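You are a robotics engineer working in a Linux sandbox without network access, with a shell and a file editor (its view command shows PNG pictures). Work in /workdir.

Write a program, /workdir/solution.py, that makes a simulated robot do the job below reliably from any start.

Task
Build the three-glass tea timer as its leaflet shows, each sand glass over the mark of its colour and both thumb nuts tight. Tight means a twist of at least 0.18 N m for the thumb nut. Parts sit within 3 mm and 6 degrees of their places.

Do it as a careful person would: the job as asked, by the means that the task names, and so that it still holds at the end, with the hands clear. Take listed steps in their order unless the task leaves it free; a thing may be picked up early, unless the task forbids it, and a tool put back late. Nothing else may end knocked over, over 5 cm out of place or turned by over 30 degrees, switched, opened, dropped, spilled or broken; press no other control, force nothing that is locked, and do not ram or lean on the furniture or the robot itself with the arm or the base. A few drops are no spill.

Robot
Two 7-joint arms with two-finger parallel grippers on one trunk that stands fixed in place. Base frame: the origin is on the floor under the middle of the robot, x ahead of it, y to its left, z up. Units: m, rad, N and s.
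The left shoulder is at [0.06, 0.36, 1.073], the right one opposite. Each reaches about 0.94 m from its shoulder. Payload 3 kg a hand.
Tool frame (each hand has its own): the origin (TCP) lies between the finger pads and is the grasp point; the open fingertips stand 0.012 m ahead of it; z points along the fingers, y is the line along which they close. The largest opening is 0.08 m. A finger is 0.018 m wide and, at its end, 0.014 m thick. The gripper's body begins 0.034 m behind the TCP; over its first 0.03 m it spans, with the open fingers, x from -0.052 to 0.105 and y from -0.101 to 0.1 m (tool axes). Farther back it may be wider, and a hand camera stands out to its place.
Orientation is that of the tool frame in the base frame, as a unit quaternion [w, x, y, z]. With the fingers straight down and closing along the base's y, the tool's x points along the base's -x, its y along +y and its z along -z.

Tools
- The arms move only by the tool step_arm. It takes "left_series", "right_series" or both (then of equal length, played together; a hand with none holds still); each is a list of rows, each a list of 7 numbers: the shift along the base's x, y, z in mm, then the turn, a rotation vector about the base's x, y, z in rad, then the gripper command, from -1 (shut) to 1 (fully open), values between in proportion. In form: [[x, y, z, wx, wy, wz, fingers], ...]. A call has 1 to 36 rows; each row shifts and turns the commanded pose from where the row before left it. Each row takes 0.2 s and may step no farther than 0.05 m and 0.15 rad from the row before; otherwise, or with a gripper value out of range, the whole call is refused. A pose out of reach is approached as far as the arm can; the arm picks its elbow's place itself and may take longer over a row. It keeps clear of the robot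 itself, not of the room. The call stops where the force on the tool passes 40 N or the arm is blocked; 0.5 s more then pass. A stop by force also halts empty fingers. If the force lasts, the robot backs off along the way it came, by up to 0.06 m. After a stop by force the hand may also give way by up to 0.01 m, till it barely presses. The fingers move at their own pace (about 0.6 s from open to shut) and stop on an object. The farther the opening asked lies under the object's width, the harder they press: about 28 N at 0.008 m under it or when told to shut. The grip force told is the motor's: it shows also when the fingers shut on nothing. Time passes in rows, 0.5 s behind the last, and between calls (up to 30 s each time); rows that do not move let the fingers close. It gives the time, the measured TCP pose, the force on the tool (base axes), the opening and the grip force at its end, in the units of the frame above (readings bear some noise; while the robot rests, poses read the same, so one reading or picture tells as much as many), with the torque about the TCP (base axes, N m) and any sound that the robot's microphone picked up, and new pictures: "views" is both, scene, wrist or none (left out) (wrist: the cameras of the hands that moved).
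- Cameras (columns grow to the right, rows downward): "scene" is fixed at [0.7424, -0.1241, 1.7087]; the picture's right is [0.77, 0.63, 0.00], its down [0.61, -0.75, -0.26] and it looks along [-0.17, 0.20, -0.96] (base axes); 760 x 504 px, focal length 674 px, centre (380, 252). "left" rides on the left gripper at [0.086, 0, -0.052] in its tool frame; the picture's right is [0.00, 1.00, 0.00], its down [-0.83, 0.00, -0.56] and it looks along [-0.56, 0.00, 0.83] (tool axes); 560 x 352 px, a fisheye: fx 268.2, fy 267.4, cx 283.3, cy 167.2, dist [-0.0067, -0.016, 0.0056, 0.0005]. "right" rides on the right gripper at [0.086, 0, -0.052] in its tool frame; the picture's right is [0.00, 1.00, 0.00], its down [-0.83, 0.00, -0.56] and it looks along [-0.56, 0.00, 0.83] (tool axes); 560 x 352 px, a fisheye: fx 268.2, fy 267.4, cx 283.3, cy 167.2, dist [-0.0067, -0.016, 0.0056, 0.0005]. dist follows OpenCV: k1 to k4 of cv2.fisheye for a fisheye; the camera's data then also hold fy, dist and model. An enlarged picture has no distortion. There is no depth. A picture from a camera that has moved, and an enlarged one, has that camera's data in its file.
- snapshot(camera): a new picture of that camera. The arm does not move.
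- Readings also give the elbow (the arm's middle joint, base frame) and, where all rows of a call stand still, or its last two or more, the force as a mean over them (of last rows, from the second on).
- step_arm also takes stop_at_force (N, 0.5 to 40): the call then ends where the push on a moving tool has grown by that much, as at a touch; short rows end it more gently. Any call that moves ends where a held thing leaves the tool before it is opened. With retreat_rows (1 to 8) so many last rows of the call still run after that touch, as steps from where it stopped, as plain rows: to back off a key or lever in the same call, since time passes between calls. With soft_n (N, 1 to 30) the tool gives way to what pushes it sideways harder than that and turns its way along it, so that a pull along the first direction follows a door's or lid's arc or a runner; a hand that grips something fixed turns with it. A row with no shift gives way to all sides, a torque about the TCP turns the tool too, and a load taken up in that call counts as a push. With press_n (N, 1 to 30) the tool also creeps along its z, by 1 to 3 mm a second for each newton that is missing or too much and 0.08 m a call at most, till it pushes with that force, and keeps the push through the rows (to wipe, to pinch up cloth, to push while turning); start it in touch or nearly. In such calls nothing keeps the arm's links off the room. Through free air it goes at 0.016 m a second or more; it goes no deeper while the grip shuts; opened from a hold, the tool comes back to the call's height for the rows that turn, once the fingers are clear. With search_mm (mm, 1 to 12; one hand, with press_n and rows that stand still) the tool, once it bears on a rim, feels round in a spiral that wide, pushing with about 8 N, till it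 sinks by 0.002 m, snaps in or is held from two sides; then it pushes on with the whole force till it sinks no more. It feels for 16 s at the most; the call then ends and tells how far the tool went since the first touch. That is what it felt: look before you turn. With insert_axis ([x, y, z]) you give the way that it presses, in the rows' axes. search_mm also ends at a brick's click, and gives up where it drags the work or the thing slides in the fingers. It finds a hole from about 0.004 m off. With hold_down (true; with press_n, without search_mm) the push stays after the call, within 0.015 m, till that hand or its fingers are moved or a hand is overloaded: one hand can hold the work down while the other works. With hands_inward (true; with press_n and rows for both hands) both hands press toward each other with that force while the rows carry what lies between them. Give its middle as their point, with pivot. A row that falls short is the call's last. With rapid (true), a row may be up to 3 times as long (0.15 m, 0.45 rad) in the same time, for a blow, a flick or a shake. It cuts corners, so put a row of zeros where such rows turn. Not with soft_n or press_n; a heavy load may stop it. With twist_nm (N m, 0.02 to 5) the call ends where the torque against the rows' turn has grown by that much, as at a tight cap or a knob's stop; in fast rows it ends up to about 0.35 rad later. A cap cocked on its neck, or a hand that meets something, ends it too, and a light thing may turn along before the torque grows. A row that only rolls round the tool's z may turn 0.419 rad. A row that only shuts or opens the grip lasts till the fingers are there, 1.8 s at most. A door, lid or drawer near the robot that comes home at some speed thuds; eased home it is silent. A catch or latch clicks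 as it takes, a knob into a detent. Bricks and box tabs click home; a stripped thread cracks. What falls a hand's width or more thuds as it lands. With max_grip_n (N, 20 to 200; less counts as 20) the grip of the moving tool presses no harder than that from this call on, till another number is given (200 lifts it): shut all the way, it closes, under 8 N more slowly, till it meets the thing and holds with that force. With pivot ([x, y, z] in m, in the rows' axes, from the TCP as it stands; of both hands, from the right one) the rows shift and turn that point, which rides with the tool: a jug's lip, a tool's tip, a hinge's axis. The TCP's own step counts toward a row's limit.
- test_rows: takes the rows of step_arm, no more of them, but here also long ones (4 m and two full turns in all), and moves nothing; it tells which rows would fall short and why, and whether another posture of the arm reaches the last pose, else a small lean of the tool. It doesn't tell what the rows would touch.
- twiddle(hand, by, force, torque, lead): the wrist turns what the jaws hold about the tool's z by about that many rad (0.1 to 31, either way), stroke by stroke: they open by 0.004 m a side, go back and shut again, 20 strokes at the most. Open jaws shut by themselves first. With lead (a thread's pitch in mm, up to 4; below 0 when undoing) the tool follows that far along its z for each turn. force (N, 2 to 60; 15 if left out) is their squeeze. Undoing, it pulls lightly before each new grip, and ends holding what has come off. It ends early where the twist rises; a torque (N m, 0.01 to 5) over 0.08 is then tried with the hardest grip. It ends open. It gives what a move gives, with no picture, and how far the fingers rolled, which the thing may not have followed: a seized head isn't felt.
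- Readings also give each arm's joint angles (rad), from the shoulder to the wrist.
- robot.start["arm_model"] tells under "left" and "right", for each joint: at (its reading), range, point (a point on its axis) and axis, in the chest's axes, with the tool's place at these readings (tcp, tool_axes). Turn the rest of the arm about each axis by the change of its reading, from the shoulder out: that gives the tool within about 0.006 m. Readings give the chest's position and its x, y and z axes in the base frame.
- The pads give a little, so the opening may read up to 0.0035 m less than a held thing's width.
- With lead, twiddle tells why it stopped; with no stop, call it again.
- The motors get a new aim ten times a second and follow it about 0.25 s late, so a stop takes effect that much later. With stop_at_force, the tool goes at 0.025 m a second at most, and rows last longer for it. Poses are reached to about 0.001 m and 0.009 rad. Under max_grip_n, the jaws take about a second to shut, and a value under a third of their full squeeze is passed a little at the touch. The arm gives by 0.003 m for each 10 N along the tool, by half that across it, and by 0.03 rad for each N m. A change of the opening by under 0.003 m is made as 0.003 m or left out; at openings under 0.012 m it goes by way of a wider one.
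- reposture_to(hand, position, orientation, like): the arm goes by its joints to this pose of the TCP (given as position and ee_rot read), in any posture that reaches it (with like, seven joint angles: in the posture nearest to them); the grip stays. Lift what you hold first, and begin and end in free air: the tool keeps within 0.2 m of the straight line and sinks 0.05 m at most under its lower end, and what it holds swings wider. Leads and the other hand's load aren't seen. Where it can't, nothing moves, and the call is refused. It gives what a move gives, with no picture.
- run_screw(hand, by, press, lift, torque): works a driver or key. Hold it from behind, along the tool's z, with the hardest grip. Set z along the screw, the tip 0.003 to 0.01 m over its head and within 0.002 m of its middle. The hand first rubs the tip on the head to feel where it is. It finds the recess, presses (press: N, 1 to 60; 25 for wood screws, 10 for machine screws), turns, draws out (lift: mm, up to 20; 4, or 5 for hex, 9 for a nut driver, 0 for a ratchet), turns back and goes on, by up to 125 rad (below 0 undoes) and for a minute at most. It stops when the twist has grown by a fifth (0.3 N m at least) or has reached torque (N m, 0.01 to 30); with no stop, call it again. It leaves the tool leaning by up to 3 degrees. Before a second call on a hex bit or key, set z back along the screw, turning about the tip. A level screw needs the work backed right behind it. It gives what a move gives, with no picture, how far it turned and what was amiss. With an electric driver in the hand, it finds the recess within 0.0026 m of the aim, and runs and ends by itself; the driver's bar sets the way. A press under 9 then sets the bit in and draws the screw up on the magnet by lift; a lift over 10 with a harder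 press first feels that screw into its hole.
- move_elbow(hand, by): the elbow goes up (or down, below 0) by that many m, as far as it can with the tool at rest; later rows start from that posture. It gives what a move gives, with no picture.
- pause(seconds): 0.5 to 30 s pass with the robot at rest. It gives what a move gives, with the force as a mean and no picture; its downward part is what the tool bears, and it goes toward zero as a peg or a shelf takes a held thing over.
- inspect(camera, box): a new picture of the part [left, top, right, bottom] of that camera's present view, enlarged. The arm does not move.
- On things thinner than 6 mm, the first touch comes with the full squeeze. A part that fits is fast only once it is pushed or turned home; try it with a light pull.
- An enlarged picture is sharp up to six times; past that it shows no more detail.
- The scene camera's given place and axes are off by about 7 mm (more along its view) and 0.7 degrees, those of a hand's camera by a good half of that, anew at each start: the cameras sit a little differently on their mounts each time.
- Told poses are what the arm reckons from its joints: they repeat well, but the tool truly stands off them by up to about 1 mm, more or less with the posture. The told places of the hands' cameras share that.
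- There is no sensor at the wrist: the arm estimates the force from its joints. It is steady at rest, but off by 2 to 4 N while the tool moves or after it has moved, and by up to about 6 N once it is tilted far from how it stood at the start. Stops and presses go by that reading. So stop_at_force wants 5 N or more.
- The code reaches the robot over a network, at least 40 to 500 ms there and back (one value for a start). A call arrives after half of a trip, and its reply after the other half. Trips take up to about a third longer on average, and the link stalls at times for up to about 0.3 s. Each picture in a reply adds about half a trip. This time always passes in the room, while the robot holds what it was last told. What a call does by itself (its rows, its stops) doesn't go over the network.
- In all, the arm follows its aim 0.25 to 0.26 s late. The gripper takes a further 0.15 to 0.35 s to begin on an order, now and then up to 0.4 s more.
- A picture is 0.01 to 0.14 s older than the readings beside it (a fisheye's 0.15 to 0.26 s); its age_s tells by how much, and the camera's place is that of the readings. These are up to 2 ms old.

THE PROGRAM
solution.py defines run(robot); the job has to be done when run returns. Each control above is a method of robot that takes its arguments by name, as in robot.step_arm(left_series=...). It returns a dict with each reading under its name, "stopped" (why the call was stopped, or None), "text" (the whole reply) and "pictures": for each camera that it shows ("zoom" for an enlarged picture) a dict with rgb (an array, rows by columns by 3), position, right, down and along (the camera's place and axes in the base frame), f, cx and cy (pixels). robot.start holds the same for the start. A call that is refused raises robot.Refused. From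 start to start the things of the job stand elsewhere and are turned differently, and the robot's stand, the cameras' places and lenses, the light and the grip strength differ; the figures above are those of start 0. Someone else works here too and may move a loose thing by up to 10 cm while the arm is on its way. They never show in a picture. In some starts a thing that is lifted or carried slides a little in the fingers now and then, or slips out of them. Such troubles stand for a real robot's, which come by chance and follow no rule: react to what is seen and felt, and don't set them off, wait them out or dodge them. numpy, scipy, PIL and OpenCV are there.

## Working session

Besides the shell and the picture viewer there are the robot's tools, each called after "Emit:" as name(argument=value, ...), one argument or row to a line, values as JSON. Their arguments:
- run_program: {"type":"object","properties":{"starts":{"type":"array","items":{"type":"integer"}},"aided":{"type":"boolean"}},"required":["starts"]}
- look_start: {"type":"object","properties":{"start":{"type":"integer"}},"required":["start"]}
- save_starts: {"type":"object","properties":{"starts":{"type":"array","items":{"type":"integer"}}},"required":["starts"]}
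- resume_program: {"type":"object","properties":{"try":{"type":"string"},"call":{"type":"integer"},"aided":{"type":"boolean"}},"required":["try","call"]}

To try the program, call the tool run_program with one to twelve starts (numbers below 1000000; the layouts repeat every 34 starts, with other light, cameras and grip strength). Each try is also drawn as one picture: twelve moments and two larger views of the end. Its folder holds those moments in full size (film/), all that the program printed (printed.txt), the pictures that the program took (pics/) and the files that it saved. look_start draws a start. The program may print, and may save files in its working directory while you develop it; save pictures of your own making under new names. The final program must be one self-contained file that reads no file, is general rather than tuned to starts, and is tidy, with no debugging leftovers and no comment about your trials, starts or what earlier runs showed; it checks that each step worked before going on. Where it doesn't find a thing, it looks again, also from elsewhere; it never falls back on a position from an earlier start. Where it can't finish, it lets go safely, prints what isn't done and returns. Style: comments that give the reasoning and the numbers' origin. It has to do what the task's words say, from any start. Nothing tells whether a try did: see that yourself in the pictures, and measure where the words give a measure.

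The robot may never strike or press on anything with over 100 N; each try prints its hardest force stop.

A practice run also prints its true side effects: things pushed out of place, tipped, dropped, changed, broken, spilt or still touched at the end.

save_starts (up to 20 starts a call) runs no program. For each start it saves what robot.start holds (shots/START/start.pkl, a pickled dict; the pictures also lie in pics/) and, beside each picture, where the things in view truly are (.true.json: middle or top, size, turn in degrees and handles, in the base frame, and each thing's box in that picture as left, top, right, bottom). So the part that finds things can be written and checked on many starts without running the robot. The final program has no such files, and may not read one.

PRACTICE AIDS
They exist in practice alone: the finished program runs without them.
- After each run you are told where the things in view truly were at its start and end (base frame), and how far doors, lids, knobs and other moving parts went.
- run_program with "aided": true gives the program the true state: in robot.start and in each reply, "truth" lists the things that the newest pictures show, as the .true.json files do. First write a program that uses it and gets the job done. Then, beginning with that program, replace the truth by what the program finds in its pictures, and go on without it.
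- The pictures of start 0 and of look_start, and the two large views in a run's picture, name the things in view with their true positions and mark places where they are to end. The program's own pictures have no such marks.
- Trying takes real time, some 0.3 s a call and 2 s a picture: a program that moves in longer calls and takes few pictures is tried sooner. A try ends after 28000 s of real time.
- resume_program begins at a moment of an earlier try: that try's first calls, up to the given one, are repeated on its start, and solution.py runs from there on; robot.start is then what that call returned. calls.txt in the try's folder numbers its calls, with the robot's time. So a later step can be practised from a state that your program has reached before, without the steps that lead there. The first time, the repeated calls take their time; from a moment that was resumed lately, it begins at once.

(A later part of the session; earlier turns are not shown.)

```bash
cd /workdir; cat dev/h_job.py
```

```text
# ---------------------------------------------------------------------------- the job
# Where the survey is taken from: x, tilt, and y for each hand. It is moved a little each time it is repeated.
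STATIONS = [(0.42, -15, {"left": 0.28, "right": -0.08}), (0.57, -10, {"left": 0.14, "right": -0.24}),
            (0.70, 0, {"left": 0.26, "right": -0.08})]
STATION_SHIFTS = [(0, 0, 0, 0), (0.04, -0.05, 0.01, 25), (-0.04, 0.04, 0.03, -25), (0.02, 0.08, 0.05, 0)]     # x, y, z, yaw
SURVEY_Z = 1.1      # 0.1 over the leaflet's top
READY, PARK = (0.56, 0.22, 1.15), (0.33, 0.38, 1.2)     # for the left hand; mirrored for the right
# Where to try a part that has missed its seat: mm along and across the camera's view, which is less sure along it.
PROBES = [(0, 0), (0, 0), (1.5, 0), (-1.5, 0), (0, 1.5), (0, -1.5), (3, 0), (-3, 0)]
# The rod stands 8 mm proud of the bar, and the mouth of the nut takes up 2 of them.
NUT_TRAVEL = 0.006
# A hand that is sent on past a touch presses with about this much.
STIFFNESS = 1850.0      # N/m
# Nothing but its friction on the table holds the timer against a nut's twist. By the wrist's mean
# reading, it turns along at this much for each N of press, of which its own weight gives 2.
SLIP_TWIST, OWN_PRESS = 0.0125, 2.0     # N m per N, and N
# So these presses (N) give twists of 0.31 down to 0.22 N m. A weak hand slips on the nut under
# the harder ones, and tightens it as far as it can; the lighter ones then show how far that is.
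PRESSES = (23, 23, 19, 16, 16)


class Job:
    def __init__(self, robot):
        self.arms = [Arm(robot, "left"), Arm(robot, "right")]
        self.planner = Planner(self.arms)
        self.bench = None
        self.calibrated = False
        self.surveys = 0
        self.site_checked = False
        self.turned = {}        # for each nut's seat: how far the nut has been screwed on,
        self.twists = {}        # and in the end the twist that it has been shown to bear

    # ------------------------------------------------------------------------ getting about
    @property
    def holder(self):
        return next((arm for arm in self.arms if arm.load), None)

    def regroup(self, arm):
        """Straight up, and into the easy posture high over the table."""
        arm.fly(arm.aim.at_height(max(READY[2], arm.aim.p[2])))
        arm.unwind(Pose(np.multiply(READY, [1, arm.side, 1])))

    def use(self, arm):
        """One arm works at a time; the other waits beside the trunk, where there is no room to roll the wrist."""
        for other in self.arms:
            if other is not arm and not other.parked:
                self.regroup(other)
                other.move(Pose(np.multiply(PARK, [1, other.side, 1]), other.aim.yaw))
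                other.parked = True
        if arm and arm.parked:
            arm.move(Pose(np.multiply(READY, [1, arm.side, 1]), arm.aim.yaw))
            arm.parked = False
        self.planner.active = arm

    def travel(self, arm, goal):
        """Get the hand there, clear of everything. If its joints have wound up, once more from the easy posture."""
        self.use(arm)
        for last in (False, True):
            stop = arm.move(*self.planner.way(self.bench, arm, goal), step=0.03)
            self.check_hold(arm)
            if not stop and arm.is_at(goal):
                return
            arm.take_measured_as_aim()
            if last or stop not in (None, "out of reach"):
                self.planner.snags.append((arm, goal))
                raise Lost(f"the {arm.name} hand did not get where it should ({stop or 'it fell short'})")
            self.regroup(arm)

    def check_hold(self, arm):
        if arm.load and not arm.holds(HANDLING[arm.load.kind].width):
            name, arm.load = arm.load.name, None
            raise Lost(f"the {name} is not in the fingers")

    def empty_hand(self, arm):
        """Whatever is stuck in the shut fingers, unknown how, is lowered till it rests, and let go."""
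        arm.call("pause", seconds=1.0)
        if arm.fingers == -1 and arm["width"] > 0.004:
            arm.take_measured_as_aim()
            arm.lower(arm.position[2] - self.bench.table - 0.02)
            arm.load = None
            arm.set_opening(arm["width"] + 0.016)

    # ------------------------------------------------------------------------ looking
    def take_stock(self):
        """Find everything anew, and calibrate the cameras if that is still to do."""
        *shift, yaw = STATION_SHIFTS[self.surveys % len(STATION_SHIFTS)]
        self.surveys += 1
        views = []
        if self.planner.active:
            if not self.planner.active.load:
                self.empty_hand(self.planner.active)
            self.regroup(self.planner.active)
        for arm in sorted(self.arms, key=lambda arm: arm is not self.planner.active):
            self.use(arm)
            arm.ask_opening(0.0)        # shut fingers hide least
            for x, tilt, y in STATIONS:
                arm.fly(Pose(np.add((x, y[arm.name], SURVEY_Z), shift), yaw, tilt))
                views.append(look(arm))
            if arm.table_colour is None:
                arm.table_colour, arm.strength = table_colour(views[-len(STATIONS):]), arm["grip_force"]
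        if not self.calibrated:
            self.calibrate_cameras(views, yaw)
        survey = Survey(views, self.bench.table)
        held = self.holder.held if self.holder else None
        if held and held.kind == "base":
            return
        base = survey.find_base(self.bench)
        if base is None:
            raise Lost("the base is not to be seen")
        self.bench = survey.inventory(self.bench.plus(base), held)
        self.site_checked = False

    def calibrate_cameras(self, views, yaw):
        survey = Survey(views, table_height(views))
        self.bench = Bench(survey.table, survey.on_table, Part("base", up(survey.table)))
        # As yet the two cameras disagree by up to 1 cm, so one of them judges.
        base = survey.find_base(self.bench, judges=views[-len(STATIONS):], spread=(6, 6, 6, 0, 0, 3))
        if base is None:
            raise Lost("the base is not to be seen")
        heights = []
        for arm in sorted(self.arms, key=lambda arm: arm is not self.planner.active):
            self.use(arm)
            outward = (base.p - arm.shoulder) * [1, 1, 0]
            spot = base.p - unit(outward) * max(np.linalg.norm(outward) - 0.73, 0)
            arm.fly(Pose(spot + up(0.35), arm.own_yaw(spot)))
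            close = [look(arm, Part("pads", arm.position, arm.orientation).corners())]
            for height, swing in ((0.29, 80), (0.2, 0), (0.2, -80), (0.2, -160)):       # the rods are 0.126 tall
                arm.move(arm.within_reach(Pose(spot + up(height), arm.own_yaw(spot) + arm.side * swing + yaw / 2)))
                close.append(look(arm, base.corners(), 0.02))
            base, share = calibrate(arm, close, base)
            if share < 0.62:        # a true fit gets 0.7 and more, a false one 0.55 at most
                raise Lost(f"the {arm.name} camera could not be calibrated")
            heights.append(base.p[2])
        self.calibrated = True
        self.bench = replace(self.bench, table=np.mean(heights), base=replace(base, p=np.r_[base.p[:2], np.mean(heights)]))

    def around(self, arm, parts):
        """What may hide the parts."""
        return [thing for thing in self.bench.things if thing not in parts] + ([arm.held] if arm.load else [])

    def see_timer(self, arm, view):
        """Measure the timer anew. Gives whether it was there."""
        timer, share = fit([view], self.bench.timer, (2.5, 2.5, 0.5, 0, 0, 1.5), self.around(arm, self.bench.timer))
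        if share > SEEN:
            self.bench = self.bench.plus(timer[0])
        return share > SEEN

    def see_load(self, arm, view):
        """Measure how the part sits in the fingers: as it was grasped, unless it has plainly slid. One that
        was picked up lying may also have swung down about the closing line."""
        frame, held = turn_z(arm.aim.yaw), arm.held
        swings = range(-90, 91, 15) if abs(upright_tilt(arm.load)) > 45 else (0,)
        guesses = [moved([held], np.r_[0, 0, 0, 0, np.radians(swing), 0], arm.position, frame) for swing in swings]
        firm = fit([view], [held], (0.7, 0.3, 1.5, 0.5, 0.7, 0.5), pivot=arm.position, frame=frame)
        slid = likelier(*(fit([view], guess, (3, 0.5, 7, 1, 7, 1), pivot=arm.position, frame=frame) for guess in guesses))
        [part], share = slid if slid[1] > firm[1] + 0.1 else firm
        if share > SEEN:
            arm.load = part.seen_from(arm.position, arm.orientation)

    def follow_timer(self, arm):
        """Look for the timer round where it was, with whatever the hand holds."""
        views, was = [], self.bench.base.p
        for dx, dy in ((-0.1, 0.08), (0.0, 0.0), (-0.1, -0.08)):
            self.travel(arm, arm.within_reach(replace(arm.aim, p=was + [dx, dy, 0.33])))
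            views.append(look(arm))
        base = Survey(views, self.bench.table).find_base(self.bench)
        if base is None:
            raise Lost("the base is not where it was")
        self.bench = self.bench.plus(base)

    def read_marks(self):
        sights = {side: self.planner.side_view(self.bench, side) for side in (-1, 1)}
        for side in sorted(filter(sights.get, sights), key=lambda side: sights[side][0] is not self.planner.active):
            arm, pose = sights[side]
            self.travel(arm, pose)
            view = look(arm, self.bench.base.corners())
            marks = marks_seen(view, self.bench.base, side) if self.see_timer(arm, view) else ()
            if marks:
                self.bench = replace(self.bench, marks=marks)
                return
            self.planner.snags.append((arm, pose))
        raise Lost("the colour marks could not be read")

    def examine(self, part):
        """Look closely at a part that has been moved or has fallen."""
        sight, views = self.planner.round_views(self.bench, part), []
        for pose in sight[1] if sight else ():
            self.use(sight[0])
            sight[0].ask_opening(0.0)
            self.travel(sight[0], pose)
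            views.append(look(sight[0], part.corners(), 0.03))
        self.bench = self.bench.without(part)
        found = how_it_rests(views, part, self.bench) if views else None
        if found is None:
            self.bench = replace(self.bench, decoys=(*self.bench.decoys, part))
            raise Lost(f"what looked like the {part.name} is none")
        seats = [seat for seat in self.bench.next_seats() if seat.kind != "nut" and found.lean < 5
                 and np.linalg.norm(self.bench.on(seat).p - found.p) < 0.004]
        self.bench = self.bench.plus(found, *seats[:1])

    # ------------------------------------------------------------------------ moving parts
    def pick(self, move):
        arm, part, how = move.arm, move.part, HANDLING[move.part.kind]
        self.use(arm)
        arm.ask_opening(how.opening)
        self.travel(arm, move.pick.shifted(up(how.look)))
        view = look(arm, part.corners(), 0.02)
        parts = self.bench.timer if part.kind == "base" else [part]
        turn = 3 if part.kind in ("bar", "base") else 8 * part.lies
        [found, *_], share = fit([view], parts, (4, 4, 0.5, 0, 0, turn), self.around(arm, parts))
        if share < SEEN:
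            raise Lost(f"the {part.name} is not where it was")
        turn = found.R @ part.R.T
        grasp = replace(move.pick, p=found.p + turn @ (move.pick.p - part.p), yaw=move.pick.yaw + heading(turn[:, 0]))
        arm.move(grasp.shifted(up(how.look)))
        missing = arm.lower(how.look)
        if missing > 0.003:
            self.planner.snags.append((arm, grasp))
            arm.move(grasp.shifted(up(how.look)), step=0.01)
            raise Lost(f"the fingers met something on their way down to the {part.name}")
        load = found.seen_from(grasp.p, grasp.R) if part.kind == "base" else move.load
        arm.settle(grasp.shifted(up(missing)))
        arm.set_opening(0.0)
        if not arm.holds(how.width):
            self.planner.snags.append((arm, grasp))
            self.let_go(arm, how)
            raise Lost(f"the {part.name} was not caught")
        arm.load = replace(load, p=load.p - up(missing) @ grasp.R)
        self.bench = self.bench.without(part)
        arm.move(arm.aim.shifted(up(lift_of(part))), step=0.008)
        self.check_hold(arm)

    def let_go(self, arm, how):
        arm.load = None
        arm.set_opening(how.opening)
        arm.move(arm.aim.shifted(up(how.look)), step=0.01)

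    def put_down(self, move):
        arm, target, yaw = move.arm, move.target, move.place.yaw
        self.travel(arm, pose_for(arm.load, target, yaw).shifted(up(0.03)))
        for _ in range(3 if target.kind in ("pillar", "glass") else 0):     # these stay standing only if let go upright
            self.see_load(arm, look(arm, arm.held.corners()))
            planned = arm.aim.tilt
            arm.move(pose_for(arm.load, target, yaw).shifted(up(0.03)), turn=5)
            if abs(arm.aim.tilt - planned) < 5:
                break
        arm.lower(0.034)
        self.check_hold(arm)
        if target.kind == "base":       # which end is which matters for the seats
            target = replace(target, R=turn_z(arm.held.yaw))
        self.bench = self.bench.plus(target.settled(self.bench.table))
        self.let_go(arm, HANDLING[target.kind])

    def line_up(self, move):
        """Measure the timer and the held part from over its seat. Gives whether the timer was there."""
        arm = move.arm
        hover = pose_for(arm.load, self.bench.on(move.seat, HOVER), move.place.yaw)
        if move.seat.kind == "bar":     # it would hide the timer, so it is held off to one side
            sides = [hover.shifted(up(0.03) + turn_z(hover.yaw) @ [0, y, 0]) for y in (-0.1, 0.1, -0.07, 0.07)]
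            hover = min(sides, key=lambda pose: round(self.planner.pose_cost(self.bench, arm, pose, BAR_SIZE[1], 0.0)))
        self.travel(arm, hover)
        view = look(arm, np.vstack([self.bench.base.corners(), arm.held.corners()]))
        self.check_hold(arm)
        self.see_load(arm, view)
        return self.see_timer(arm, view)

    def fit_in(self, move):
        arm, seat, how = move.arm, move.seat, HANDLING[move.seat.kind]
        for probe in PROBES:
            if not self.line_up(move):
                return self.follow_timer(arm)
            offset = turn_z(move.place.yaw) @ [*probe, 0] / 1000
            hover, ready = (pose_for(arm.load, self.bench.on(seat, height), move.place.yaw).shifted(offset)
                            for height in (HOVER, how.entry + 0.004))
            arm.move(hover.at_height(arm.aim.p[2]), hover, step=0.02)
            seated = arm.lower(hover.p[2] - ready.p[2]) < 0.001
            self.check_hold(arm)
            if seated:
                arm.settle(ready, arm.load.p)
                if seat.kind == "nut" and self.start_nut(arm, seat):
                    return None
                if seat.kind != "nut" and self.push_home(arm, how):
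                    return self.leave_seated(arm, seat)
            self.check_hold(arm)
            arm.move(arm.aim.at_height(hover.p[2]), step=0.01)
        self.planner.snags.append((arm, move.place))
        return None

    def push_home(self, arm, how):
        """From 4 mm over the entry, slowly through it, then 2 mm past the seat. Gives whether it got there."""
        return arm.lower(0.009, step=0.002) < 0.002 and arm.lower(how.entry - how.rest - 0.003) < 0.0045

    def leave_seated(self, arm, seat):
        self.bench = self.bench.plus(arm.held, seat)
        self.let_go(arm, HANDLING[seat.kind])
        view = look(arm, self.bench.base.corners())
        self.see_timer(arm, view)
        part = self.bench.timer[-1]
        [found], share = fit([view], [part], (1, 1, 3, 1, 1, 1), self.around(arm, [part]))
        if share < SEEN or np.linalg.norm(found.p - part.p) > 0.003:
            self.bench = self.bench.emptied(seat)
            raise Lost(f"the {seat.name} is not in its seat")

    # ------------------------------------------------------------------------ the nuts
    def start_nut(self, arm, seat):
        """Set the nut on its rod, give it one stroke and try it with a light pull, which lifts
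        that end of the timer if the thread has caught. Gives whether it has."""
        arm.lower(0.011, step=0.002)
        arm.move(arm.aim.shifted(up(-0.001)))
        self.check_hold(arm)
        nut, start = arm.load.carried_by(arm.aim.p, arm.aim.R), arm.aim.yaw
        stroke = [pose_for(arm.load, replace(nut, R=np.eye(3)), start - angle).shifted(up(-NUT_PITCH * angle / 360))
                  for angle in np.linspace(0, STROKE, 37)[1:]]
        arm.move(*stroke, turn=8)
        arm.move(stroke[-1].shifted(up(0.007)), step=0.002)
        rod = self.bench.base.point(seat.x, 0, ROD_TOP)
        view = look(arm, self.bench.base.corners())
        [base, *_], share = fit([view], self.bench.timer, (1, 1, 4, 1, 1.5, 2), self.around(arm, self.bench.timer), rod, self.bench.base.R)
        lifted = share > SEEN and base.point(seat.x, 0, ROD_TOP)[2] - rod[2] > 0.002
        if arm.holds(HANDLING["nut"].width) and not lifted:
            return False
        # A nut that has drawn itself out of the fingers was fast, too.
        arm.load, self.turned[seat], self.bench = None, STROKE, self.bench.plus(nut, seat)
        if not lifted:
            arm.set_opening(HANDLING["nut"].opening)
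        arm.move(stroke[-1].shifted(up(0.001)), step=0.002)
        return True

    def nut_pose(self, arm, seat):
        """The grasp on the nut, as high as it still stands, with a whole stroke before it."""
        nut = self.bench.on(seat, BAR_TOP + max(NUT_TRAVEL - NUT_PITCH * self.turned[seat] / 360, 0))
        return Pose(nut.p + HANDLING["nut"].holds[0], stroke_start(arm, nut.p))

    def give_up_nut(self, arm, seat, why):
        self.let_go(arm, HANDLING["nut"])
        self.bench = self.bench.emptied(seat)
        del self.turned[seat]
        raise Lost(why)

    def regrip(self, arm, seat, higher=0.0):
        grasp = self.nut_pose(arm, seat).shifted(up(higher))
        arm.set_opening(0.036)
        arm.move(replace(arm.aim, yaw=grasp.yaw), turn=20 if abs(arm.aim.tilt) < 0.01 else 7)
        arm.settle(grasp)
        arm.set_opening(0.0)
        if arm["width"] < 3 * ROD_R:
            self.give_up_nut(arm, seat, "there is no nut on the rod")

    def turned_along(self, arm, seat, most):
        """Measure the timer while its nut is held. Gives how far it has turned with it."""
        timer = [part for part in self.bench.timer if part.kind != "nut"]
        rod, view = self.bench.base.point(seat.x, 0, BAR_TOP), look(arm)
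        best = None, SEEN
        for angle in np.arange(0, most + 10, 10):
            guess = moved(timer, np.r_[0, 0, 0, 0, 0, -np.radians(angle)], rod, np.eye(3))
            best = likelier(best, fit([view], guess, (1.5, 1.5, 0.3, 0, 0, 4), pivot=rod))
            if best[1] > 0.65:
                break
        if best[0] is None:
            arm.set_opening(HANDLING["nut"].opening)
            raise Lost("the timer is not where it was")
        along = wrap(self.bench.base.yaw - best[0][0].yaw)
        self.bench = self.bench.plus(replace(best[0][0], p=np.r_[best[0][0].p[:2], self.bench.table]))
        return along

    def free_swing(self, seat):
        """How far the timer could turn along with the nut without touching anything."""
        others, rod = self.bench.without(self.bench.base), self.bench.base.point(seat.x)
        for angle in range(20, 50, 5):
            [base] = moved([self.bench.base], np.r_[0, 0, 0, 0, 0, -np.radians(angle)], rod, np.eye(3))
            if others.room_at(base.surface()).min() < 0.008:
                break
        return angle - 5

    def roll(self, arm, angle, turn=20, pitch=0.0):
        arm.move(replace(arm.aim.shifted(up(-pitch * angle / 360)), yaw=arm.aim.yaw - angle), turn=turn)

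    def roll_back(self, arm, seat, angle):
        """Unpressed, the timer follows a snug nut back to where it stood."""
        if angle > 5:
            self.roll(arm, -angle, turn=5)
            [base] = moved([self.bench.base], np.r_[0, 0, 0, 0, 0, np.radians(angle)], self.bench.base.point(seat.x), np.eye(3))
            self.bench = self.bench.plus(base)
            self.turned_along(arm, seat, angle)

    def run_down(self, arm, seat):
        """Screw the nut on till it is snug. Its twist is too small to feel, but under a press of 7 N
        the timer then turns along, at about 0.11 N m. So the strokes shorten toward the end."""
        whole, swing = 360 * NUT_TRAVEL / NUT_PITCH, self.free_swing(seat)
        while self.turned[seat] < whole + 1000:     # the thread may have taken a few turns to catch
            stroke = np.clip((whole - self.turned[seat]) / 3, swing, STROKE)
            if arm.aim.yaw - stroke < self.nut_pose(arm, seat).yaw - STROKE - 1 or arm.fingers > -1:
                self.regrip(arm, seat)
            arm.move(arm.aim.shifted(up(-7 / STIFFNESS)))
            self.roll(arm, stroke, pitch=NUT_PITCH)
            arm.move(arm.aim.shifted(up(7 / STIFFNESS)))
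            along = self.turned_along(arm, seat, stroke)
            self.turned[seat] += stroke - along
            if along > 6:
                return self.roll_back(arm, seat, along)
        return self.give_up_nut(arm, seat, "the nut does not come down on the bar")

    def press_on_nut(self, arm, seat, force):
        """Each pad has a step at the TCP's level. Gripped below it, the nut bears the press on that step, and the
        fingers don't slide down onto the bar, where they would turn the timer by themselves. Gives the press."""
        for higher in (0.0035, 0.005):
            self.regrip(arm, seat, higher)
            before, level = arm.call("pause", seconds=0.5)[f"{arm.name}_wrist_force"][2], arm.aim.p[2]
            press = 0.0
            for _ in range(3):
                if abs(force - press) > 1.5 and level - arm.aim.p[2] < 0.018:
                    arm.move(arm.aim.shifted(up((press - force) / STIFFNESS)), step=0.003)
                    press = arm.call("pause", seconds=0.5)[f"{arm.name}_wrist_force"][2] - before
            if self.clear_of_bar(arm):
                return press
            arm.move(arm.aim.at_height(arm.position[2] + 0.001), step=0.004)
        return 0.0

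    def clear_of_bar(self, arm):
        return arm.position[2] - FINGERTIP > self.bench.table + BAR_TOP + 0.002

    def pull_tight(self, arm, seat, force):
        """Turn the nut under a press till the timer turns along. Gives the twist which that proves, or 0."""
        press, along = self.press_on_nut(arm, seat, force), 0.0
        stroke = min(self.free_swing(seat), 25)
        for _ in range(int(100 / stroke) if press else 0):
            self.roll(arm, stroke, turn=4)
            along += self.turned_along(arm, seat, stroke)
            if along > 4:
                break
        proven = along > 4 and self.clear_of_bar(arm)
        arm.move(arm.aim.at_height(arm.position[2] + 0.001), step=0.004)
        self.roll_back(arm, seat, along)
        return SLIP_TWIST * (press + OWN_PRESS) * proven

    def tighten(self, seat):
        arm = self.planner.active
        if flat_distance(arm.position, self.bench.on(seat).p) > 0.005:      # it was called away
            costs = {arm: self.planner.screwing(self.bench.emptied(seat), arm, self.bench.on(seat))[0] for arm in self.arms}
            arm = min(costs, key=costs.get)
            self.use(arm)
            arm.ask_opening(HANDLING["nut"].opening)
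            self.travel(arm, self.nut_pose(arm, seat).shifted(up(0.03)))
            self.turned_along(arm, seat, 0)
            arm.move(self.nut_pose(arm, seat).shifted(up(0.03)))
            arm.lower(0.03)
        self.run_down(arm, seat)
        self.twists[seat] = next(filter(None, (self.pull_tight(arm, seat, force) for force in PRESSES)), 0.0)
        self.let_go(arm, HANDLING["nut"])

    # ------------------------------------------------------------------------ all of it
    def slack_nuts(self):
        return [seat for seat in self.turned if seat not in self.twists]

    def next_step(self):
        if self.slack_nuts():
            return self.tighten(self.slack_nuts()[0])
        if self.holder:
            return self.go_on_with_load(self.holder)
        seats, move = self.bench.next_seats(), None
        doubtful = [part for part in self.bench.loose if part.name == seats[0].name and not part.sure]
        if doubtful:
            return self.examine(doubtful[0])
        if not self.site_checked and all(seat.kind == "pillar" for seat in self.bench.filled):      # glasses would fall out
            self.site_checked, move = True, self.planner.base_move(self.bench)
        if not move and not self.bench.marks and seats[0].kind == "glass":
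            return self.read_marks()
        move = move or self.planner.step(self.bench)[0]
        if move.arm is None:
            raise Lost(f"no {seats[0].name} is to be seen within reach")
        self.pick(move)
        return self.fit_in(move) if move.seat else self.put_down(move)

    def go_on_with_load(self, arm):
        move = self.planner.step(self.bench, arm.held)[0] if arm.load.kind != "base" else Move()
        return self.fit_in(move) if move.seat else self.put_down(move) if move.arm else self.put_away(arm)

    def put_away(self, arm):
        """Set the load down wherever there is room."""
        held = arm.held
        move = self.planner.carry(self.bench, held, self.planner.places(self.bench, held, 10) or [held.settled(self.bench.table)])
        return self.put_down(move) if move.arm else self.empty_hand(arm)

    def work(self):
        lost = True
        for _ in range(80):     # it takes a dozen steps when nothing goes amiss
            try:
                if lost:
                    self.take_stock()
                lost = False
                self.next_step()
            except Lost as trouble:
                print(f"Looking again: {trouble}.")
                lost = True
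            if self.surveys > 14 or (self.bench and not self.bench.empty_seats() and not self.slack_nuts()):
                break

    def finish(self):
        """Leave the hands empty and clear, and tell how things stand."""
        try:
            if self.holder:
                self.put_away(self.holder)
        except Lost:
            self.empty_hand(self.planner.active)
        self.use(None)
        if self.bench is None:
            return print("Not done: nothing of the timer was found.")
        to_do = [f"fit a {seat.name}" for seat in self.bench.empty_seats()]
        to_do += ["tighten a nut" for seat in self.turned if self.twists.get(seat, 0.0) < TIGHT]
        if to_do:
            return print(f"Not done, or not shown to be: {', '.join(to_do)}.")
        return print(f"The timer is built; its nuts bore {' and '.join(f'{twist:.2f}' for twist in self.twists.values())} N m.")


def run(robot):
    job = Job(robot)
    job.work()
    job.finish()
```

```bash
cd /workdir; cat dev/f_find.py dev/z_dev.py dev/x3.py
```

```text
# ---------------------------------------------------------------------------- the survey
# Shares of a part's outline that whole pictures bear out: 0.4 and more for the part, 0.3 at most for anything else.
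FOUND, SURELY_FOUND = 0.32, 0.45
PERHAPS = 0.2               # enough to go and look closely
SEEN = 0.45                 # in a close picture: 0.6 and more where the part is there
CLUTTER_HEIGHT = 0.125      # other things count as being as tall as the syrup bottles
# How a part may come to rest after a fall: the height of its lowest point over the table, and its
# lean. The holders and the base are 12 to 18 mm high, which one height and a free fit cover.
FALLS = {"pillar": [(0, 90), (0.014, 90), (0, 65), (0.014, 0)],
         "glass": [(0, 90), (0.014, 90), (0, 65), (0, 115), (0.014, 0)],
         "bar": [(0, 8), (0.014, 0), (0, 45), (BAR_TOP, 0)],
         "nut": [(0, 90), (0.014, 0), (BAR_TOP, 0)]}
FREE = (3, 3, 5, 8, 8, 5)   # how far such a guess may be off


def grid_at(z, grid=GRID):
    return np.dstack([grid, np.full(grid.shape[:2], z)])


def blur(image, cells):
    return cv2.GaussianBlur(image.astype(np.float32), (0, 0), cells)


def table_colour(views):
    """The table is the large warm, bright area under the hands."""
    colours = np.vstack([view.rgb[::3, ::3].reshape(-1, 3) for view in views])
    red, green, blue = (colours + 6).T
    warm = (green > 1.15 * blue) & (red > 1.1 * green) & (green > np.median(green))
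    return np.median(colours[warm], axis=0)


def table_height(views):
    """The level at which the table's rim and what lies on it fall together in all views."""
    levels, agreement = np.arange(0.55, 0.95, 0.008), []
    for z in levels:
        points, details = grid_at(z, GRID[::2, ::2]), []
        for view in views:
            wood, seen = view.at(points, "table")
            details.append((blur(wood, 1) - blur(wood, 3)) * seen)
        agreement.append((np.sum(details, axis=0) ** 2 - np.sum(np.square(details), axis=0)).sum())
    return levels[np.argmax(agreement)]


def disc(radius):
    return cv2.getStructuringElement(cv2.MORPH_ELLIPSE, (2 * int(radius / CELL) + 1,) * 2)


def cells_around(radius):
    steps = CELL * np.arange(-int(radius / CELL) - 1, int(radius / CELL) + 2)
    return np.stack(np.meshgrid(steps, steps, indexing="ij"), axis=-1)


def mean_over(image, mask):
    return cv2.filter2D(image, -1, (mask / mask.sum()).astype(np.float32))


def placed(parts, x, y, yaw):
    """Parts that are given about the origin, turned and moved to a place on the table."""
    return moved(parts, np.r_[x, y, 0, 0, 0, np.radians(yaw)], np.zeros(3), np.eye(3))


def likelier(*finds):
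    """Of pairs of parts and their share, the one with the greatest share."""
    return max(finds, key=lambda find: find[1])


class Survey:
    """Finds things in whole pictures from several places. Level slices through the room are
    filled with what the pictures show there; only at a thing's true height do they agree."""

    def __init__(self, views, table):
        self.views, self.table, self.slices = views, table, {}
        wood = cv2.morphologyEx((self.slice("table", table) > 0.4).astype(np.uint8), cv2.MORPH_OPEN, disc(0.009))
        _, labels, stats, _ = cv2.connectedComponentsWithStats(wood)
        bare = np.pad(labels == 1 + np.argmax(stats[1:, cv2.CC_STAT_AREA]), 30).astype(np.uint8)
        # Gaps of up to 16 cm in the bare wood are things on the table, not its rim.
        self.on_table = cv2.morphologyEx(bare, cv2.MORPH_CLOSE, disc(0.08))[30:-30, 30:-30]

    def slice(self, stuff, z):
        key = stuff, round(z, 3)
        if key not in self.slices:
            like, seen = np.array([view.at(grid_at(z), stuff) for view in self.views]).transpose(1, 0, 2, 3)
            # The mean of roots counts a picture that dissents for more than one that agrees.
            self.slices[key] = np.float32((np.sqrt(like) * seen).sum(axis=0) / np.maximum(seen.sum(axis=0), 1.5)) ** 2
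        return self.slices[key]

    def match(self, parts):
        """For each grid cell: how well the parts' slices are filled there, and not round them."""
        around = cells_around(max(np.abs(part.corners()[:, :2]).max() for part in parts) + 0.012)
        if parts[0].kind == "leaflet":      # only its foot is at one height: paper behind it, wood before it
            along, back, _ = np.moveaxis(grid_at(0, around) @ parts[0].R, -1, 0)
            strip = (np.abs(along) < LEAFLET[0] / 2) & (np.abs(back) < 0.025)
            return (mean_over(self.slice("paper", self.table), strip & (back > 0))
                    * mean_over(self.slice("table", self.table), strip & (back < 0)))
        scores = []
        for part in parts:
            for solid in part.solids:
                if solid.stuff in ("walnut", "brass", *COLOURS) and solid.size > 0.012:
                    heights = part.p[2] + solid.corners @ part.R[2]
                    for z in np.arange(heights.max() - 0.004, heights.min(), -0.03):
                        outside = solid.outside((grid_at(z, around) - part.p) @ part.R)
                        layer = self.slice(solid.stuff, z)
                        scores.append(mean_over(layer, outside < 0.001) - mean_over(layer, np.abs(outside - 0.007) < 0.004))
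        return np.mean(scores, axis=0)

    def find(self, model, yaws, known, judges=None, spread=(3, 3, 0, 0, 0, 3), decoys=()):
        """The place where the model (parts about the origin, at their true heights) fits best,
        apart from the known parts, and the share of its outline that is borne out there."""
        scores = np.array([self.match(placed(model, 0, 0, yaw)) for yaw in yaws])
        best, found = np.where(cv2.dilate(self.on_table, disc(0.04)), scores.max(axis=0), -1), [(None, 0.0)]
        for other in known:
            if other.kind == model[0].kind == "leaflet":
                best[np.linalg.norm(GRID - other.p[:2], axis=2) < 0.25] = -1
        for _ in range(12):
            cell = np.unravel_index(np.argmax(best), best.shape)
            best[np.linalg.norm(GRID - GRID[cell], axis=2) < 0.022] = -1
            parts = placed(model, *GRID[cell], yaws[np.argmax(scores[:, cell[0], cell[1]])])
            if len(found) <= 5 and not any(parts[0].runs_into(other) for other in known):
                parts, share = fit(judges or self.views, parts, spread, known)
                doubts = sum(decoy.name == parts[0].name and flat_distance(decoy.middle, parts[0].middle) < 0.025 for decoy in decoys)
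                found.append((parts, share * 0.6 ** doubts))
        return likelier(*found)

    def find_base(self, bench, **options):
        """The base with what is on it, or None. Its two ends look alike: it is taken to have turned least."""
        model = [part.seen_from(bench.base.p - up(self.table), bench.base.R) for part in bench.timer]
        timer, share = self.find(model, bench.base.yaw + np.arange(-90, 90, 6), (), **options)
        return timer[0] if share > FOUND else None

    def share_in(self, bench, seat):
        others = [part for part in bench.timer if np.linalg.norm(part.p - bench.on(seat).p) > 0.001]
        return fit(self.views, [bench.on(seat)], (1.5, 1.5, 1, 1, 1, 1), others)[1]

    def check_seats(self, bench):
        """The bench without the parts that have left their seats. None can leave from under the bar or a nut."""
        for seat in bench.filled[::-1]:
            on_top = seat.kind == bench.filled[-1].kind
            if on_top and seat.kind in ("glass", "bar") and self.share_in(bench, seat) < FOUND:
                bench = bench.emptied(seat)
        return bench

    def find_standing(self, seat, known, decoys):
        """The likeliest part for the seat that stands on its holder or on the table, and its share."""
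        best = None, 0.0
        for lift in sorted({HOLDER_LIFT[seat.kind], 0.0}, reverse=True):
            if best[1] < SURELY_FOUND:
                model = [Part(seat.kind, up(self.table + lift), colour=seat.colour)]
                best = likelier(best, self.find(model, np.arange(0, 180, 6) if seat.kind == "bar" else (0,), known, decoys=decoys))
        return best

    def find_anyhow(self, seat, known, bench):
        """The same, but it may also have fallen, even into its seat."""
        best = self.find_standing(seat, known, bench.decoys)
        if seat.kind != "nut":
            best = likelier(best, ([bench.on(seat)], self.share_in(bench, seat)))
        for floor, lean in FALLS[seat.kind]:
            if best[1] < SURELY_FOUND:
                part = Part(seat.kind, np.zeros(3), colour=seat.colour).resting(self.table + floor, lean)
                yaws = np.arange(0, 360, 12) if lean or seat.kind == "bar" else (0,)
                parts, share = self.find([part], yaws, known, spread=FREE, decoys=bench.decoys)
                # A free fit flatters, so the rarer ways to rest have to be plainly better.
                best = likelier(best, (parts, share if (floor, lean) == (0, 90) else 0.75 * share))
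        return best

    def find_loose(self, bench, seats, known):
        """Parts for the seats, the plainest kinds first, and all that stand before any that have fallen.
        A part is sure only where it stood before: from afar, a nut looks the same either way up."""
        loose, missing = [], []
        for seat in sorted(seats, key=lambda seat: ("bar", "glass", "pillar", "nut").index(seat.kind)):
            parts, share = self.find_standing(seat, [*known, *loose], bench.decoys)
            stayed = share > FOUND and (not bench.loose and not bench.filled or any(
                old.name == seat.name and old.sure and old.lean < 1 and np.linalg.norm(old.p - parts[0].p) < 0.006 for old in bench.loose))
            if stayed or share > SURELY_FOUND:
                loose.append(replace(parts[0], sure=stayed))
            else:
                missing.append(seat)
        for seat in missing:
            parts, share = self.find_anyhow(seat, [*known, *loose], bench)
            if share > PERHAPS:
                loose.append(replace(parts[0], sure=False))
        return loose

    def clutter(self, known):
        """Points over the cells where something else stands: far more pictures show it than bare wood."""
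        standing = self.on_table > 0
        for height in (0.008, 0.025):
            points, votes = grid_at(self.table + height), 0
            for view in self.views:
                verdict = np.where(view.likeness("table") > 0.4, -1.5, 1).astype(np.float32)
                for part in known:
                    for solid in part.solids:
                        hull = cv2.convexHull(view.pixels(part.p + solid.surface @ part.R.T).round().astype(np.int32))
                        cv2.polylines(cv2.fillConvexPoly(verdict, hull, 0), [hull], True, 0, 5)
                votes = votes + sample(verdict, view.pixels(points)) * view.at(points, "table")[1]
            standing &= votes > 1.2
        standing = cv2.morphologyEx(standing.astype(np.uint8), cv2.MORPH_OPEN, disc(0.006))[::4, ::4] > 0
        return np.vstack([grid_at(self.table + height, GRID[::4, ::4])[standing] for height in np.linspace(0.02, CLUTTER_HEIGHT, 5)])

    def inventory(self, bench, held):
        """The bench with everything found anew but the base, and the part that is held, if any."""
        bench, leaflets = self.check_seats(bench), []
        while len(leaflets) < 2:
            parts, share = self.find([Part("leaflet", up(self.table))], np.arange(0, 360, 5), [*bench.timer, *leaflets], spread=(15, 15, 0, 0, 0, 3))
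            if share < 0.28:        # wood and paper meet only along its foot, so less of it shows than of a part
                break
            leaflets += parts
        seats = bench.empty_seats()
        if held:
            seats.remove(next(seat for seat in seats if seat.name == held.name))
        loose = self.find_loose(bench, seats, [*bench.timer, *leaflets])
        holders = {part.kind: part for part in (*bench.fixtures, *holders_under(loose, self.table)) if part.kind != "leaflet"}
        bench = replace(bench, on_table=self.on_table, loose=tuple(loose), fixtures=(*leaflets, *holders.values()))
        return replace(bench, clutter=self.clutter(bench.things))


def holders_under(parts, table):
    """The holders hardly show against the table, but a full set of parts tells where theirs is."""
    for kind, count in (("pillar", 2), ("glass", 3), ("bar", 1)):
        group = [part for part in parts if part.kind == kind and abs(part.p[2] - table - HOLDER_LIFT[kind]) < 1e-6]
        if len(group) == count:
            middle = np.mean([part.p for part in group], axis=0)
            outermost = max(group, key=lambda part: flat_distance(part.p, middle))
            holder = Part(f"{kind} holder", np.r_[middle[:2], table], turn_z(outermost.yaw if count == 1 else heading(outermost.p - middle)))
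            if holder.solids[0].outside(np.array([part.seen_from(holder.p, holder.R).p * [1, 2, 0] for part in group])).max() < 1e-6:
                yield holder


def how_it_rests(views, part, bench):
    """The part as close pictures show it, or None. The survey may have it 15 mm off and any way
    round, so a first round finds its place and a second which way it lies."""
    others = [*bench.timer, *bench.loose]
    for shift, least in ((9, PERHAPS), (3, SEEN)):
        floor = max(part.bottom, bench.table)
        guesses = [part, part.settled(bench.table), part.resting(floor, 0, part.yaw)]
        if part.kind != "bar":
            guesses += [part.turned_over(), part.resting(floor, 180), *(part.resting(floor, 90, yaw) for yaw in range(0, 360, 45))]
        fits = [fit(views, [guess], (shift, shift, shift, 10, 10, 12), others) for guess in guesses]
        found = [parts[0] for parts, share in fits if share > least and parts[0].bottom > bench.table - 0.003]
        if not found:
            return None
        part = max(found, key=lambda part: evidence(views, part, others))
    if abs(wrap(part.lean, 90)) < 5:        # square to the table, for all that the pictures can tell
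        part = part.settled(bench.table if part.bottom < bench.table + 0.002 else part.bottom)
    return replace(part, sure=True)


def marks_seen(view, base, side):
    """The colours of the marks on that long side of the base, in the order of the pockets, or nothing.
    That side may lie in shadow, so the three are only compared with each other."""
    patch = np.array([(x, side * BASE_SIZE[1] / 2, BASE_SIZE[2] / 2 + z) for x in np.linspace(-0.011, 0.011, 23) for z in (-0.002, 0, 0.002)])
    points = base.p + (patch + np.outer((-1, 0, 1), [POCKET_X, 0, 0])[:, None]) @ base.R.T
    red, green, blue = np.log(np.median(sample(view.rgb, view.pixels(points)), axis=1) + 1).T
    greenness, blueness = green - red, blue - (red + green) / 2
    order = np.argsort(-greenness)      # green, yellow, red
    if np.diff(greenness[order]).max() > -0.12 or np.argmin(blueness) != order[1]:
        return ()
    return tuple(COLOURS[k] for k in np.argsort(order))


# ======== development wrapper
import sys, time, pickle, traceback, os
np.set_printoptions(suppress=True, precision=4, linewidth=200)
CAP = 1300; LOG = []; STATE = dict(t=0.0, n=0, calls=0, truth={}, job=None)
def log(*a):
    with open('log.txt', 'a') as f: f.write(f"[{STATE['t']:.0f} #{STATE['calls']}] " + ' '.join(str(x) for x in a) + '\n')
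_call = Arm.call
def call(self, control, **k):
    try: r = _call(self, control, **k)
    except Lost as e: log('   refused', str(e)[:200]); raise
    STATE['t'] = r.get('t', STATE['t']); STATE['calls'] += 1
    if r.get('truth'): STATE['truth'] = r['truth']
    if r.get('stopped'): log('   stop', self.name, self['position'], self['wrist_force'], r['stopped'][:70])
    if STATE['t'] > CAP: raise TimeoutError('dev cap')
    if control == 'reposture_to': log('   reposture', self.name, self['position'], self['joint angles'], self['elbow'])
    txt = r.get('text', '')
    for line in txt.splitlines():
        if any(w in line.lower() for w in ('sound', 'heard', 'fell short', 'out of reach', 'thud', 'click', 'crack')): log('   text', line[:200])
    return r
Arm.call = call
NAMES = {'base': 'timer base', 'pillar': 'timer pillar', 'bar': 'timer top bar', 'nut': 'thumb nut'}
HALF = {'base': 0.063, 'pillar': 0.045, 'bar': 0.005, 'nut': 0.008, 'glass': 0.0525}
def nearest_truth(p):
    n = NAMES.get(p.kind) or f'{p.colour} sand glass'; c = p.point(0, 0, HALF[p.kind])
    T = [t for t in STATE['truth'] or [] if t['name'] == n]
    return (min(T, key=lambda t: np.linalg.norm(c - t['centre'])), c) if T else (None, c)
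def vs_truth(p):
    if p.kind not in HALF: return ''
    t, c = nearest_truth(p)
    if not t: return ''
    return f"err {np.round(1000 * (c - t['centre']), 1)}" + (f" {wrap(p.yaw - t['yaw'], 180):.1f}" if p.kind in ('base', 'bar') else '') + (f" tilt {t['tilt']}" if t.get('tilt') else '')
def overlay(view, parts, others):
    im = (np.clip(view.rgb[:, :, ::-1] / 255, 0, 1) ** 0.7 * 255).astype(np.uint8).copy()
    for o in all_outlines([view], parts, others):
        for u in view.pixels(o.points): cv2.circle(im, tuple(int(v) for v in np.round(u * 16)), 12, (0, 255, 0), -1, cv2.LINE_AA, 4)
    return im
pk = lambda L: [(q.kind, q.p, q.R, q.colour) for q in L]
def pv(v):
    pic = dict(v.picture); pic['rgb'] = cv2.imencode('.jpg', pic['rgb'], [1, 97])[1]
    return dict(pic=pic, hand=v.arm.name, err=v.arm.camera_error, col=v.arm.table_colour, w=v.opening)
_fit = fit
def fit(views, parts, spread, others=(), pivot=None, frame=np.eye(3)):
    out, share = _fit(views, parts, spread, others, pivot, frame)
    who = sys._getframe(1).f_code.co_name
    if who in ('pick', 'see_timer', 'see_load', 'leave_seated', 'start_nut') or (who == 'turned_along' and share < 0.65):
        STATE['n'] += 1; n = STATE['n']
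        d = (out[0].p - parts[0].p) @ frame * 1000; r = np.degrees(Rotation.from_matrix(out[0].R @ parts[0].R.T).as_rotvec()) @ frame
        log(f'   fit{n} {who} {parts[0].name} {share:.2f} d {np.round(d, 1)} r {np.round(r, 1)}', vs_truth(out[0]))
        cv2.imwrite(f'fit{n:03d}.jpg', overlay(views[0], out, others))
        pickle.dump(dict(pv(views[0]), parts=pk(parts), others=pk(others), spread=spread, pivot=pivot, frame=frame, truth=STATE['truth']), open(f'fit{n:03d}.pkl', 'wb'))
    return out, share
_hir = how_it_rests
def how_it_rests(views, part, bench):
    t0 = time.process_time(); r = _hir(views, part, bench); STATE['n'] += 1; n = STATE['n']
    log(f'   rest{n}', part.name, part.middle, f'lean {part.lean:.0f} ->', (r.middle, f'lean {r.lean:.0f}', vs_truth(r)) if r else None, f'cpu {time.process_time() - t0:.0f}')
    for i, v in enumerate(views): cv2.imwrite(f'rest{n:03d}_{i}.jpg', overlay(v, [r or part], bench.timer))
    pickle.dump(dict(views=[pv(v) for v in views], part=pk([part]), table=bench.table, timer=pk(bench.timer), loose=pk(bench.loose), fixtures=pk(bench.fixtures), truth=STATE['truth']), open(f'rest{n:03d}.pkl', 'wb'))
    return r
def traced(cls, name, show):
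    f = getattr(cls, name)
    def g(self, *a, **k):
        t0 = time.process_time(); r = f(self, *a, **k); log(name, show(self, r, *a), f'cpu {time.process_time() - t0:.0f}' if time.process_time() - t0 > 3 else ''); return r
    setattr(cls, name, g)
def fm(m): return 'none' if m is None or m.arm is None else f"{m.arm.name} {m.part.name} {m.part.middle} lean {m.part.lean:.0f} -> {m.seat or (m.target.middle, round(m.target.lean))} tilt {m.pick.tilt if m.pick else 0:.0f}>{m.place.tilt:.0f} yaw {m.pick.yaw if m.pick else 0:.0f}>{m.place.yaw:.0f} cost {m.cost:.1f}"
def before(cls, name, show):
    f = getattr(cls, name)
    def g(self, *a, **k):
        log('>', name, show(self, *a)); return f(self, *a, **k)
    setattr(cls, name, g)
def rel(s, seat):
    (n, _), (b, _) = nearest_truth(s.bench.on(seat)), nearest_truth(s.bench.base)
    return f"rel {wrap(n['yaw'] - b['yaw']):.1f} nz {n['centre'][2]:.4f} byaw {b['yaw']:.1f}" if n and b else ''
before(Job, 'pick', lambda s, m: fm(m)); before(Job, 'fit_in', lambda s, m: ''); before(Job, 'put_down', lambda s, m: fm(m)); before(Job, 'tighten', lambda s, m: m)
before(Job, 'follow_timer', lambda s, m: ''); before(Job, 'examine', lambda s, p: (p.name, p.middle, round(p.lean))); before(Job, 'take_stock', lambda s: ''); before(Job, 'finish', lambda s: '')
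traced(Job, 'pick', lambda s, r, m: (m.arm['width'], m.arm['grip_force']))
traced(Job, 'read_marks', lambda s, r: s.bench.marks)
traced(Job, 'start_nut', lambda s, r, a, seat: (r, a['position']))
traced(Job, 'regrip', lambda s, r, a, seat, *h: (a['position'], a['width'], a['grip_force'], round(s.turned[seat])))
traced(Job, 'turned_along', lambda s, r, a, seat, most: f"{r:.1f} of {most:.0f} z {a['position'][2]} turned {s.turned[seat]:.0f} hand {a.aim.yaw:.0f} {rel(s, seat)} M {a['moment'][2]} F {a['wrist_force'][2]}")
traced(Job, 'press_on_nut', lambda s, r, a, seat, f: f"{r:.1f} of {f} z {a['position'][2]}")
traced(Job, 'pull_tight', lambda s, r, *a: f'{r:.3f}')
traced(Job, 'take_stock', lambda s, r: ([a.strength for a in s.arms], [(p.name, p.middle.round(3), round(p.lean), p.sure, vs_truth(p)) for p in s.bench.loose if not p.sure]))
traced(Arm, 'lower', lambda s, r, d, **k: f"{d:.4f} missing {r:.4f} at {s['position']} F {s['wrist_force']}")
traced(Arm, 'settle', lambda s, r, pose, point=np.zeros(3): f"miss {np.round(1000 * (pose.p + pose.R @ point - s.position - s.orientation @ point), 1)} {np.round(np.degrees(Rotation.from_matrix(pose.R @ s.orientation.T).as_rotvec()), 1)}")
traced(Planner, 'base_move', lambda s, r, b: fm(r))
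traced(Survey, 'find', lambda s, r, model, *a: f"{model[0].name} z {model[0].p[2]:.3f} lean {model[0].lean:.0f} {r[1]:.2f} " + (f"{r[0][0].p} {r[0][0].yaw:.0f}" if r[0] else ''))
_cal = calibrate
def calibrate(arm, views, base):
    b, q = _cal(arm, views, base); log('calibrate', arm.name, f'{q:.2f}', arm.camera_error, b.p, vs_truth(b)); return b, q
_inv = Survey.inventory
def inventory(self, bench, held):
    b = _inv(self, bench, held); k = STATE['job'].surveys
    im = np.zeros((300, 400, 3), np.uint8); im[b.on_table > 0] = 80
    for pts, col in [(b.clutter, (0, 0, 255))] + [(p.surface(), (255, 128, 0) if p in b.fixtures else (0, 255, 0)) for p in b.things]:
        for x in pts: cv2.circle(im, (int((x[1] + 0.6) / CELL), int((x[0] - 0.2) / CELL)), int(col[2] > 0), col, -1)
    cv2.imwrite(f'map{k}.png', im)
    for i, v in enumerate(self.views): cv2.imwrite(f'survey{k}_{i}.jpg', overlay(v, [*b.timer, *b.loose], b.fixtures))
    pickle.dump(dict(views=[dict(pic=v.picture, hand=v.arm.name, err=v.arm.camera_error, col=v.arm.table_colour, w=v.opening) for v in self.views], table=self.table, timer=pk(b.timer), fixtures=pk(b.fixtures), loose=pk(b.loose), filled=[(s.kind, s.x, s.colour) for s in b.filled], marks=b.marks, clutter=b.clutter, on_table=b.on_table, truth=STATE['truth']), open(f'survey{k}.pkl', 'wb'))
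    return b
Survey.inventory = inventory
_init = Job.__init__
def init(self, robot): _init(self, robot); STATE['job'] = self
Job.__init__ = init
_print = print
def print(*a): log('PRINT', *a); _print(f"[{STATE['t']:.0f}]", *a)
_run = run
def run(robot):
    try: _run(robot)
    except Exception: print(traceback.format_exc()[-700:])

# ---- experiment: the other hand as a lever gauge
CAP = 1000
def empty_seats(self):
    x = ROD_X if self.base.point(ROD_X)[1] > self.base.p[1] else -ROD_X
    return [s for s in [Seat("pillar", -ROD_X), Seat("pillar", ROD_X), Seat("bar", 0.0), Seat("nut", x)] if s not in self.filled]
Bench.empty_seats = empty_seats
Planner.base_move = lambda s, b: None
_scr = Planner.screwing
Planner.screwing = lambda s, b, arm, nut: _scr(s, b, arm, nut) if arm.name == 'left' else (HOPELESS, None)
def tighten(self, seat):
    arm, other = self.arms
    while self.turned[seat] < 2090:
        stroke = min(270, 2100 - self.turned[seat])
        self.regrip(arm, seat); self.roll(arm, stroke, pitch=NUT_PITCH); self.turned[seat] += stroke - self.turned_along(arm, seat, 0) * 0
    self.regrip(arm, seat, 0.002); self.turned_along(arm, seat, 0)
    b = self.bench.base; far = b.point(-np.sign(seat.x) * 0.072, 0, BAR_TOP - 0.002); out = unit((far - b.p) * [1, 1, 0]); yaw = heading(out)
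    other.move(Pose(np.multiply(READY, [1, -1, 1]) + [0, -0.08, 0], other.aim.yaw)); other.ask_opening(0.046)
    other.move(Pose(far + out * 0.08 + up(0.12), yaw, -45)); other.move(Pose(far + out * 0.03 + up(0.03), yaw, -45), step=0.02); other.settle(Pose(far, yaw, -45))
    log('holder', other['position'], far, other['joint angles'])
    side = np.cross(UP, out); zero = [0.0, 0.0, 0.0]
    def read(tag, pic=True, seconds=1.0):
        first = np.dot(arm.readings['right_wrist_force'], side) if 'right_wrist_force' in arm.readings else 0
        r = arm.call('pause', seconds=seconds); f = np.dot(r['right_wrist_force'], side)
        if pic: arm.call('snapshot', camera='left')
        if tag == 'zero': zero[:] = f, r['left_wrist_force'][2], 0
        log(f"G {tag} hand {arm.aim.yaw:.0f} F0 {first - zero[0]:.2f} F {f - zero[0]:.2f} T {0.132 * (f - zero[0]):.3f} Ml {r['left_moment'][2]} Mr {r['right_moment'][2]} Fl {r['left_wrist_force']} z {arm['position'][2]} g {arm['grip_force']} {rel(self, seat) if pic else ''}")
    read('zero', seconds=3); read('again', seconds=1)
    for k in range(4): self.roll(arm, 18, turn=6); read('A')
    for k in range(22): self.roll(arm, 3, turn=6); read('A')
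    for k in range(2): self.roll(arm, 25, turn=4); read('B')
    read('B rest', False, 3)
    def loosen():
        arm.move(arm.aim.at_height(0.8655), step=0.004)
        self.roll(arm, -30, turn=5); read('loosened'); read('zero', False, 2)
    self.turned[seat] = 2200
    for force in (15, 23, 30):
        loosen(); self.press_on_nut(arm, seat, force); read(f'P{force} pressed')
        for k in range(4): self.roll(arm, 25, turn=4); read(f'P{force}')
        self.regrip(arm, seat, 0.002)
    loosen(); self.regrip(arm, seat, 0.002); self.roll(arm, 120, turn=20); read('fast')
    loosen(); self.regrip(arm, seat, 0.002); self.roll(arm, 60, turn=1.7); read('slow')
    loosen(); arm.set_opening(0.036)
    r = arm.call('twiddle', hand='left', by=2.5, force=60, torque=0.6); log(r['text'][-300:]); arm.take_measured_as_aim(); read('twiddle')
    raise TimeoutError('done')
Job.tighten = tighten
Arm.elbow_fits = lambda s, pose, f=Arm.elbow_fits: abs(pose.tilt) < 1 and pose.p[0] > 0.58 and pose.p[1] < 0.1 or f(s, pose)
_ts = Job.take_stock
def take_stock(self):
    if self.surveys > 1: raise TimeoutError('lost')
    _ts(self)
Job.take_stock = take_stock
```

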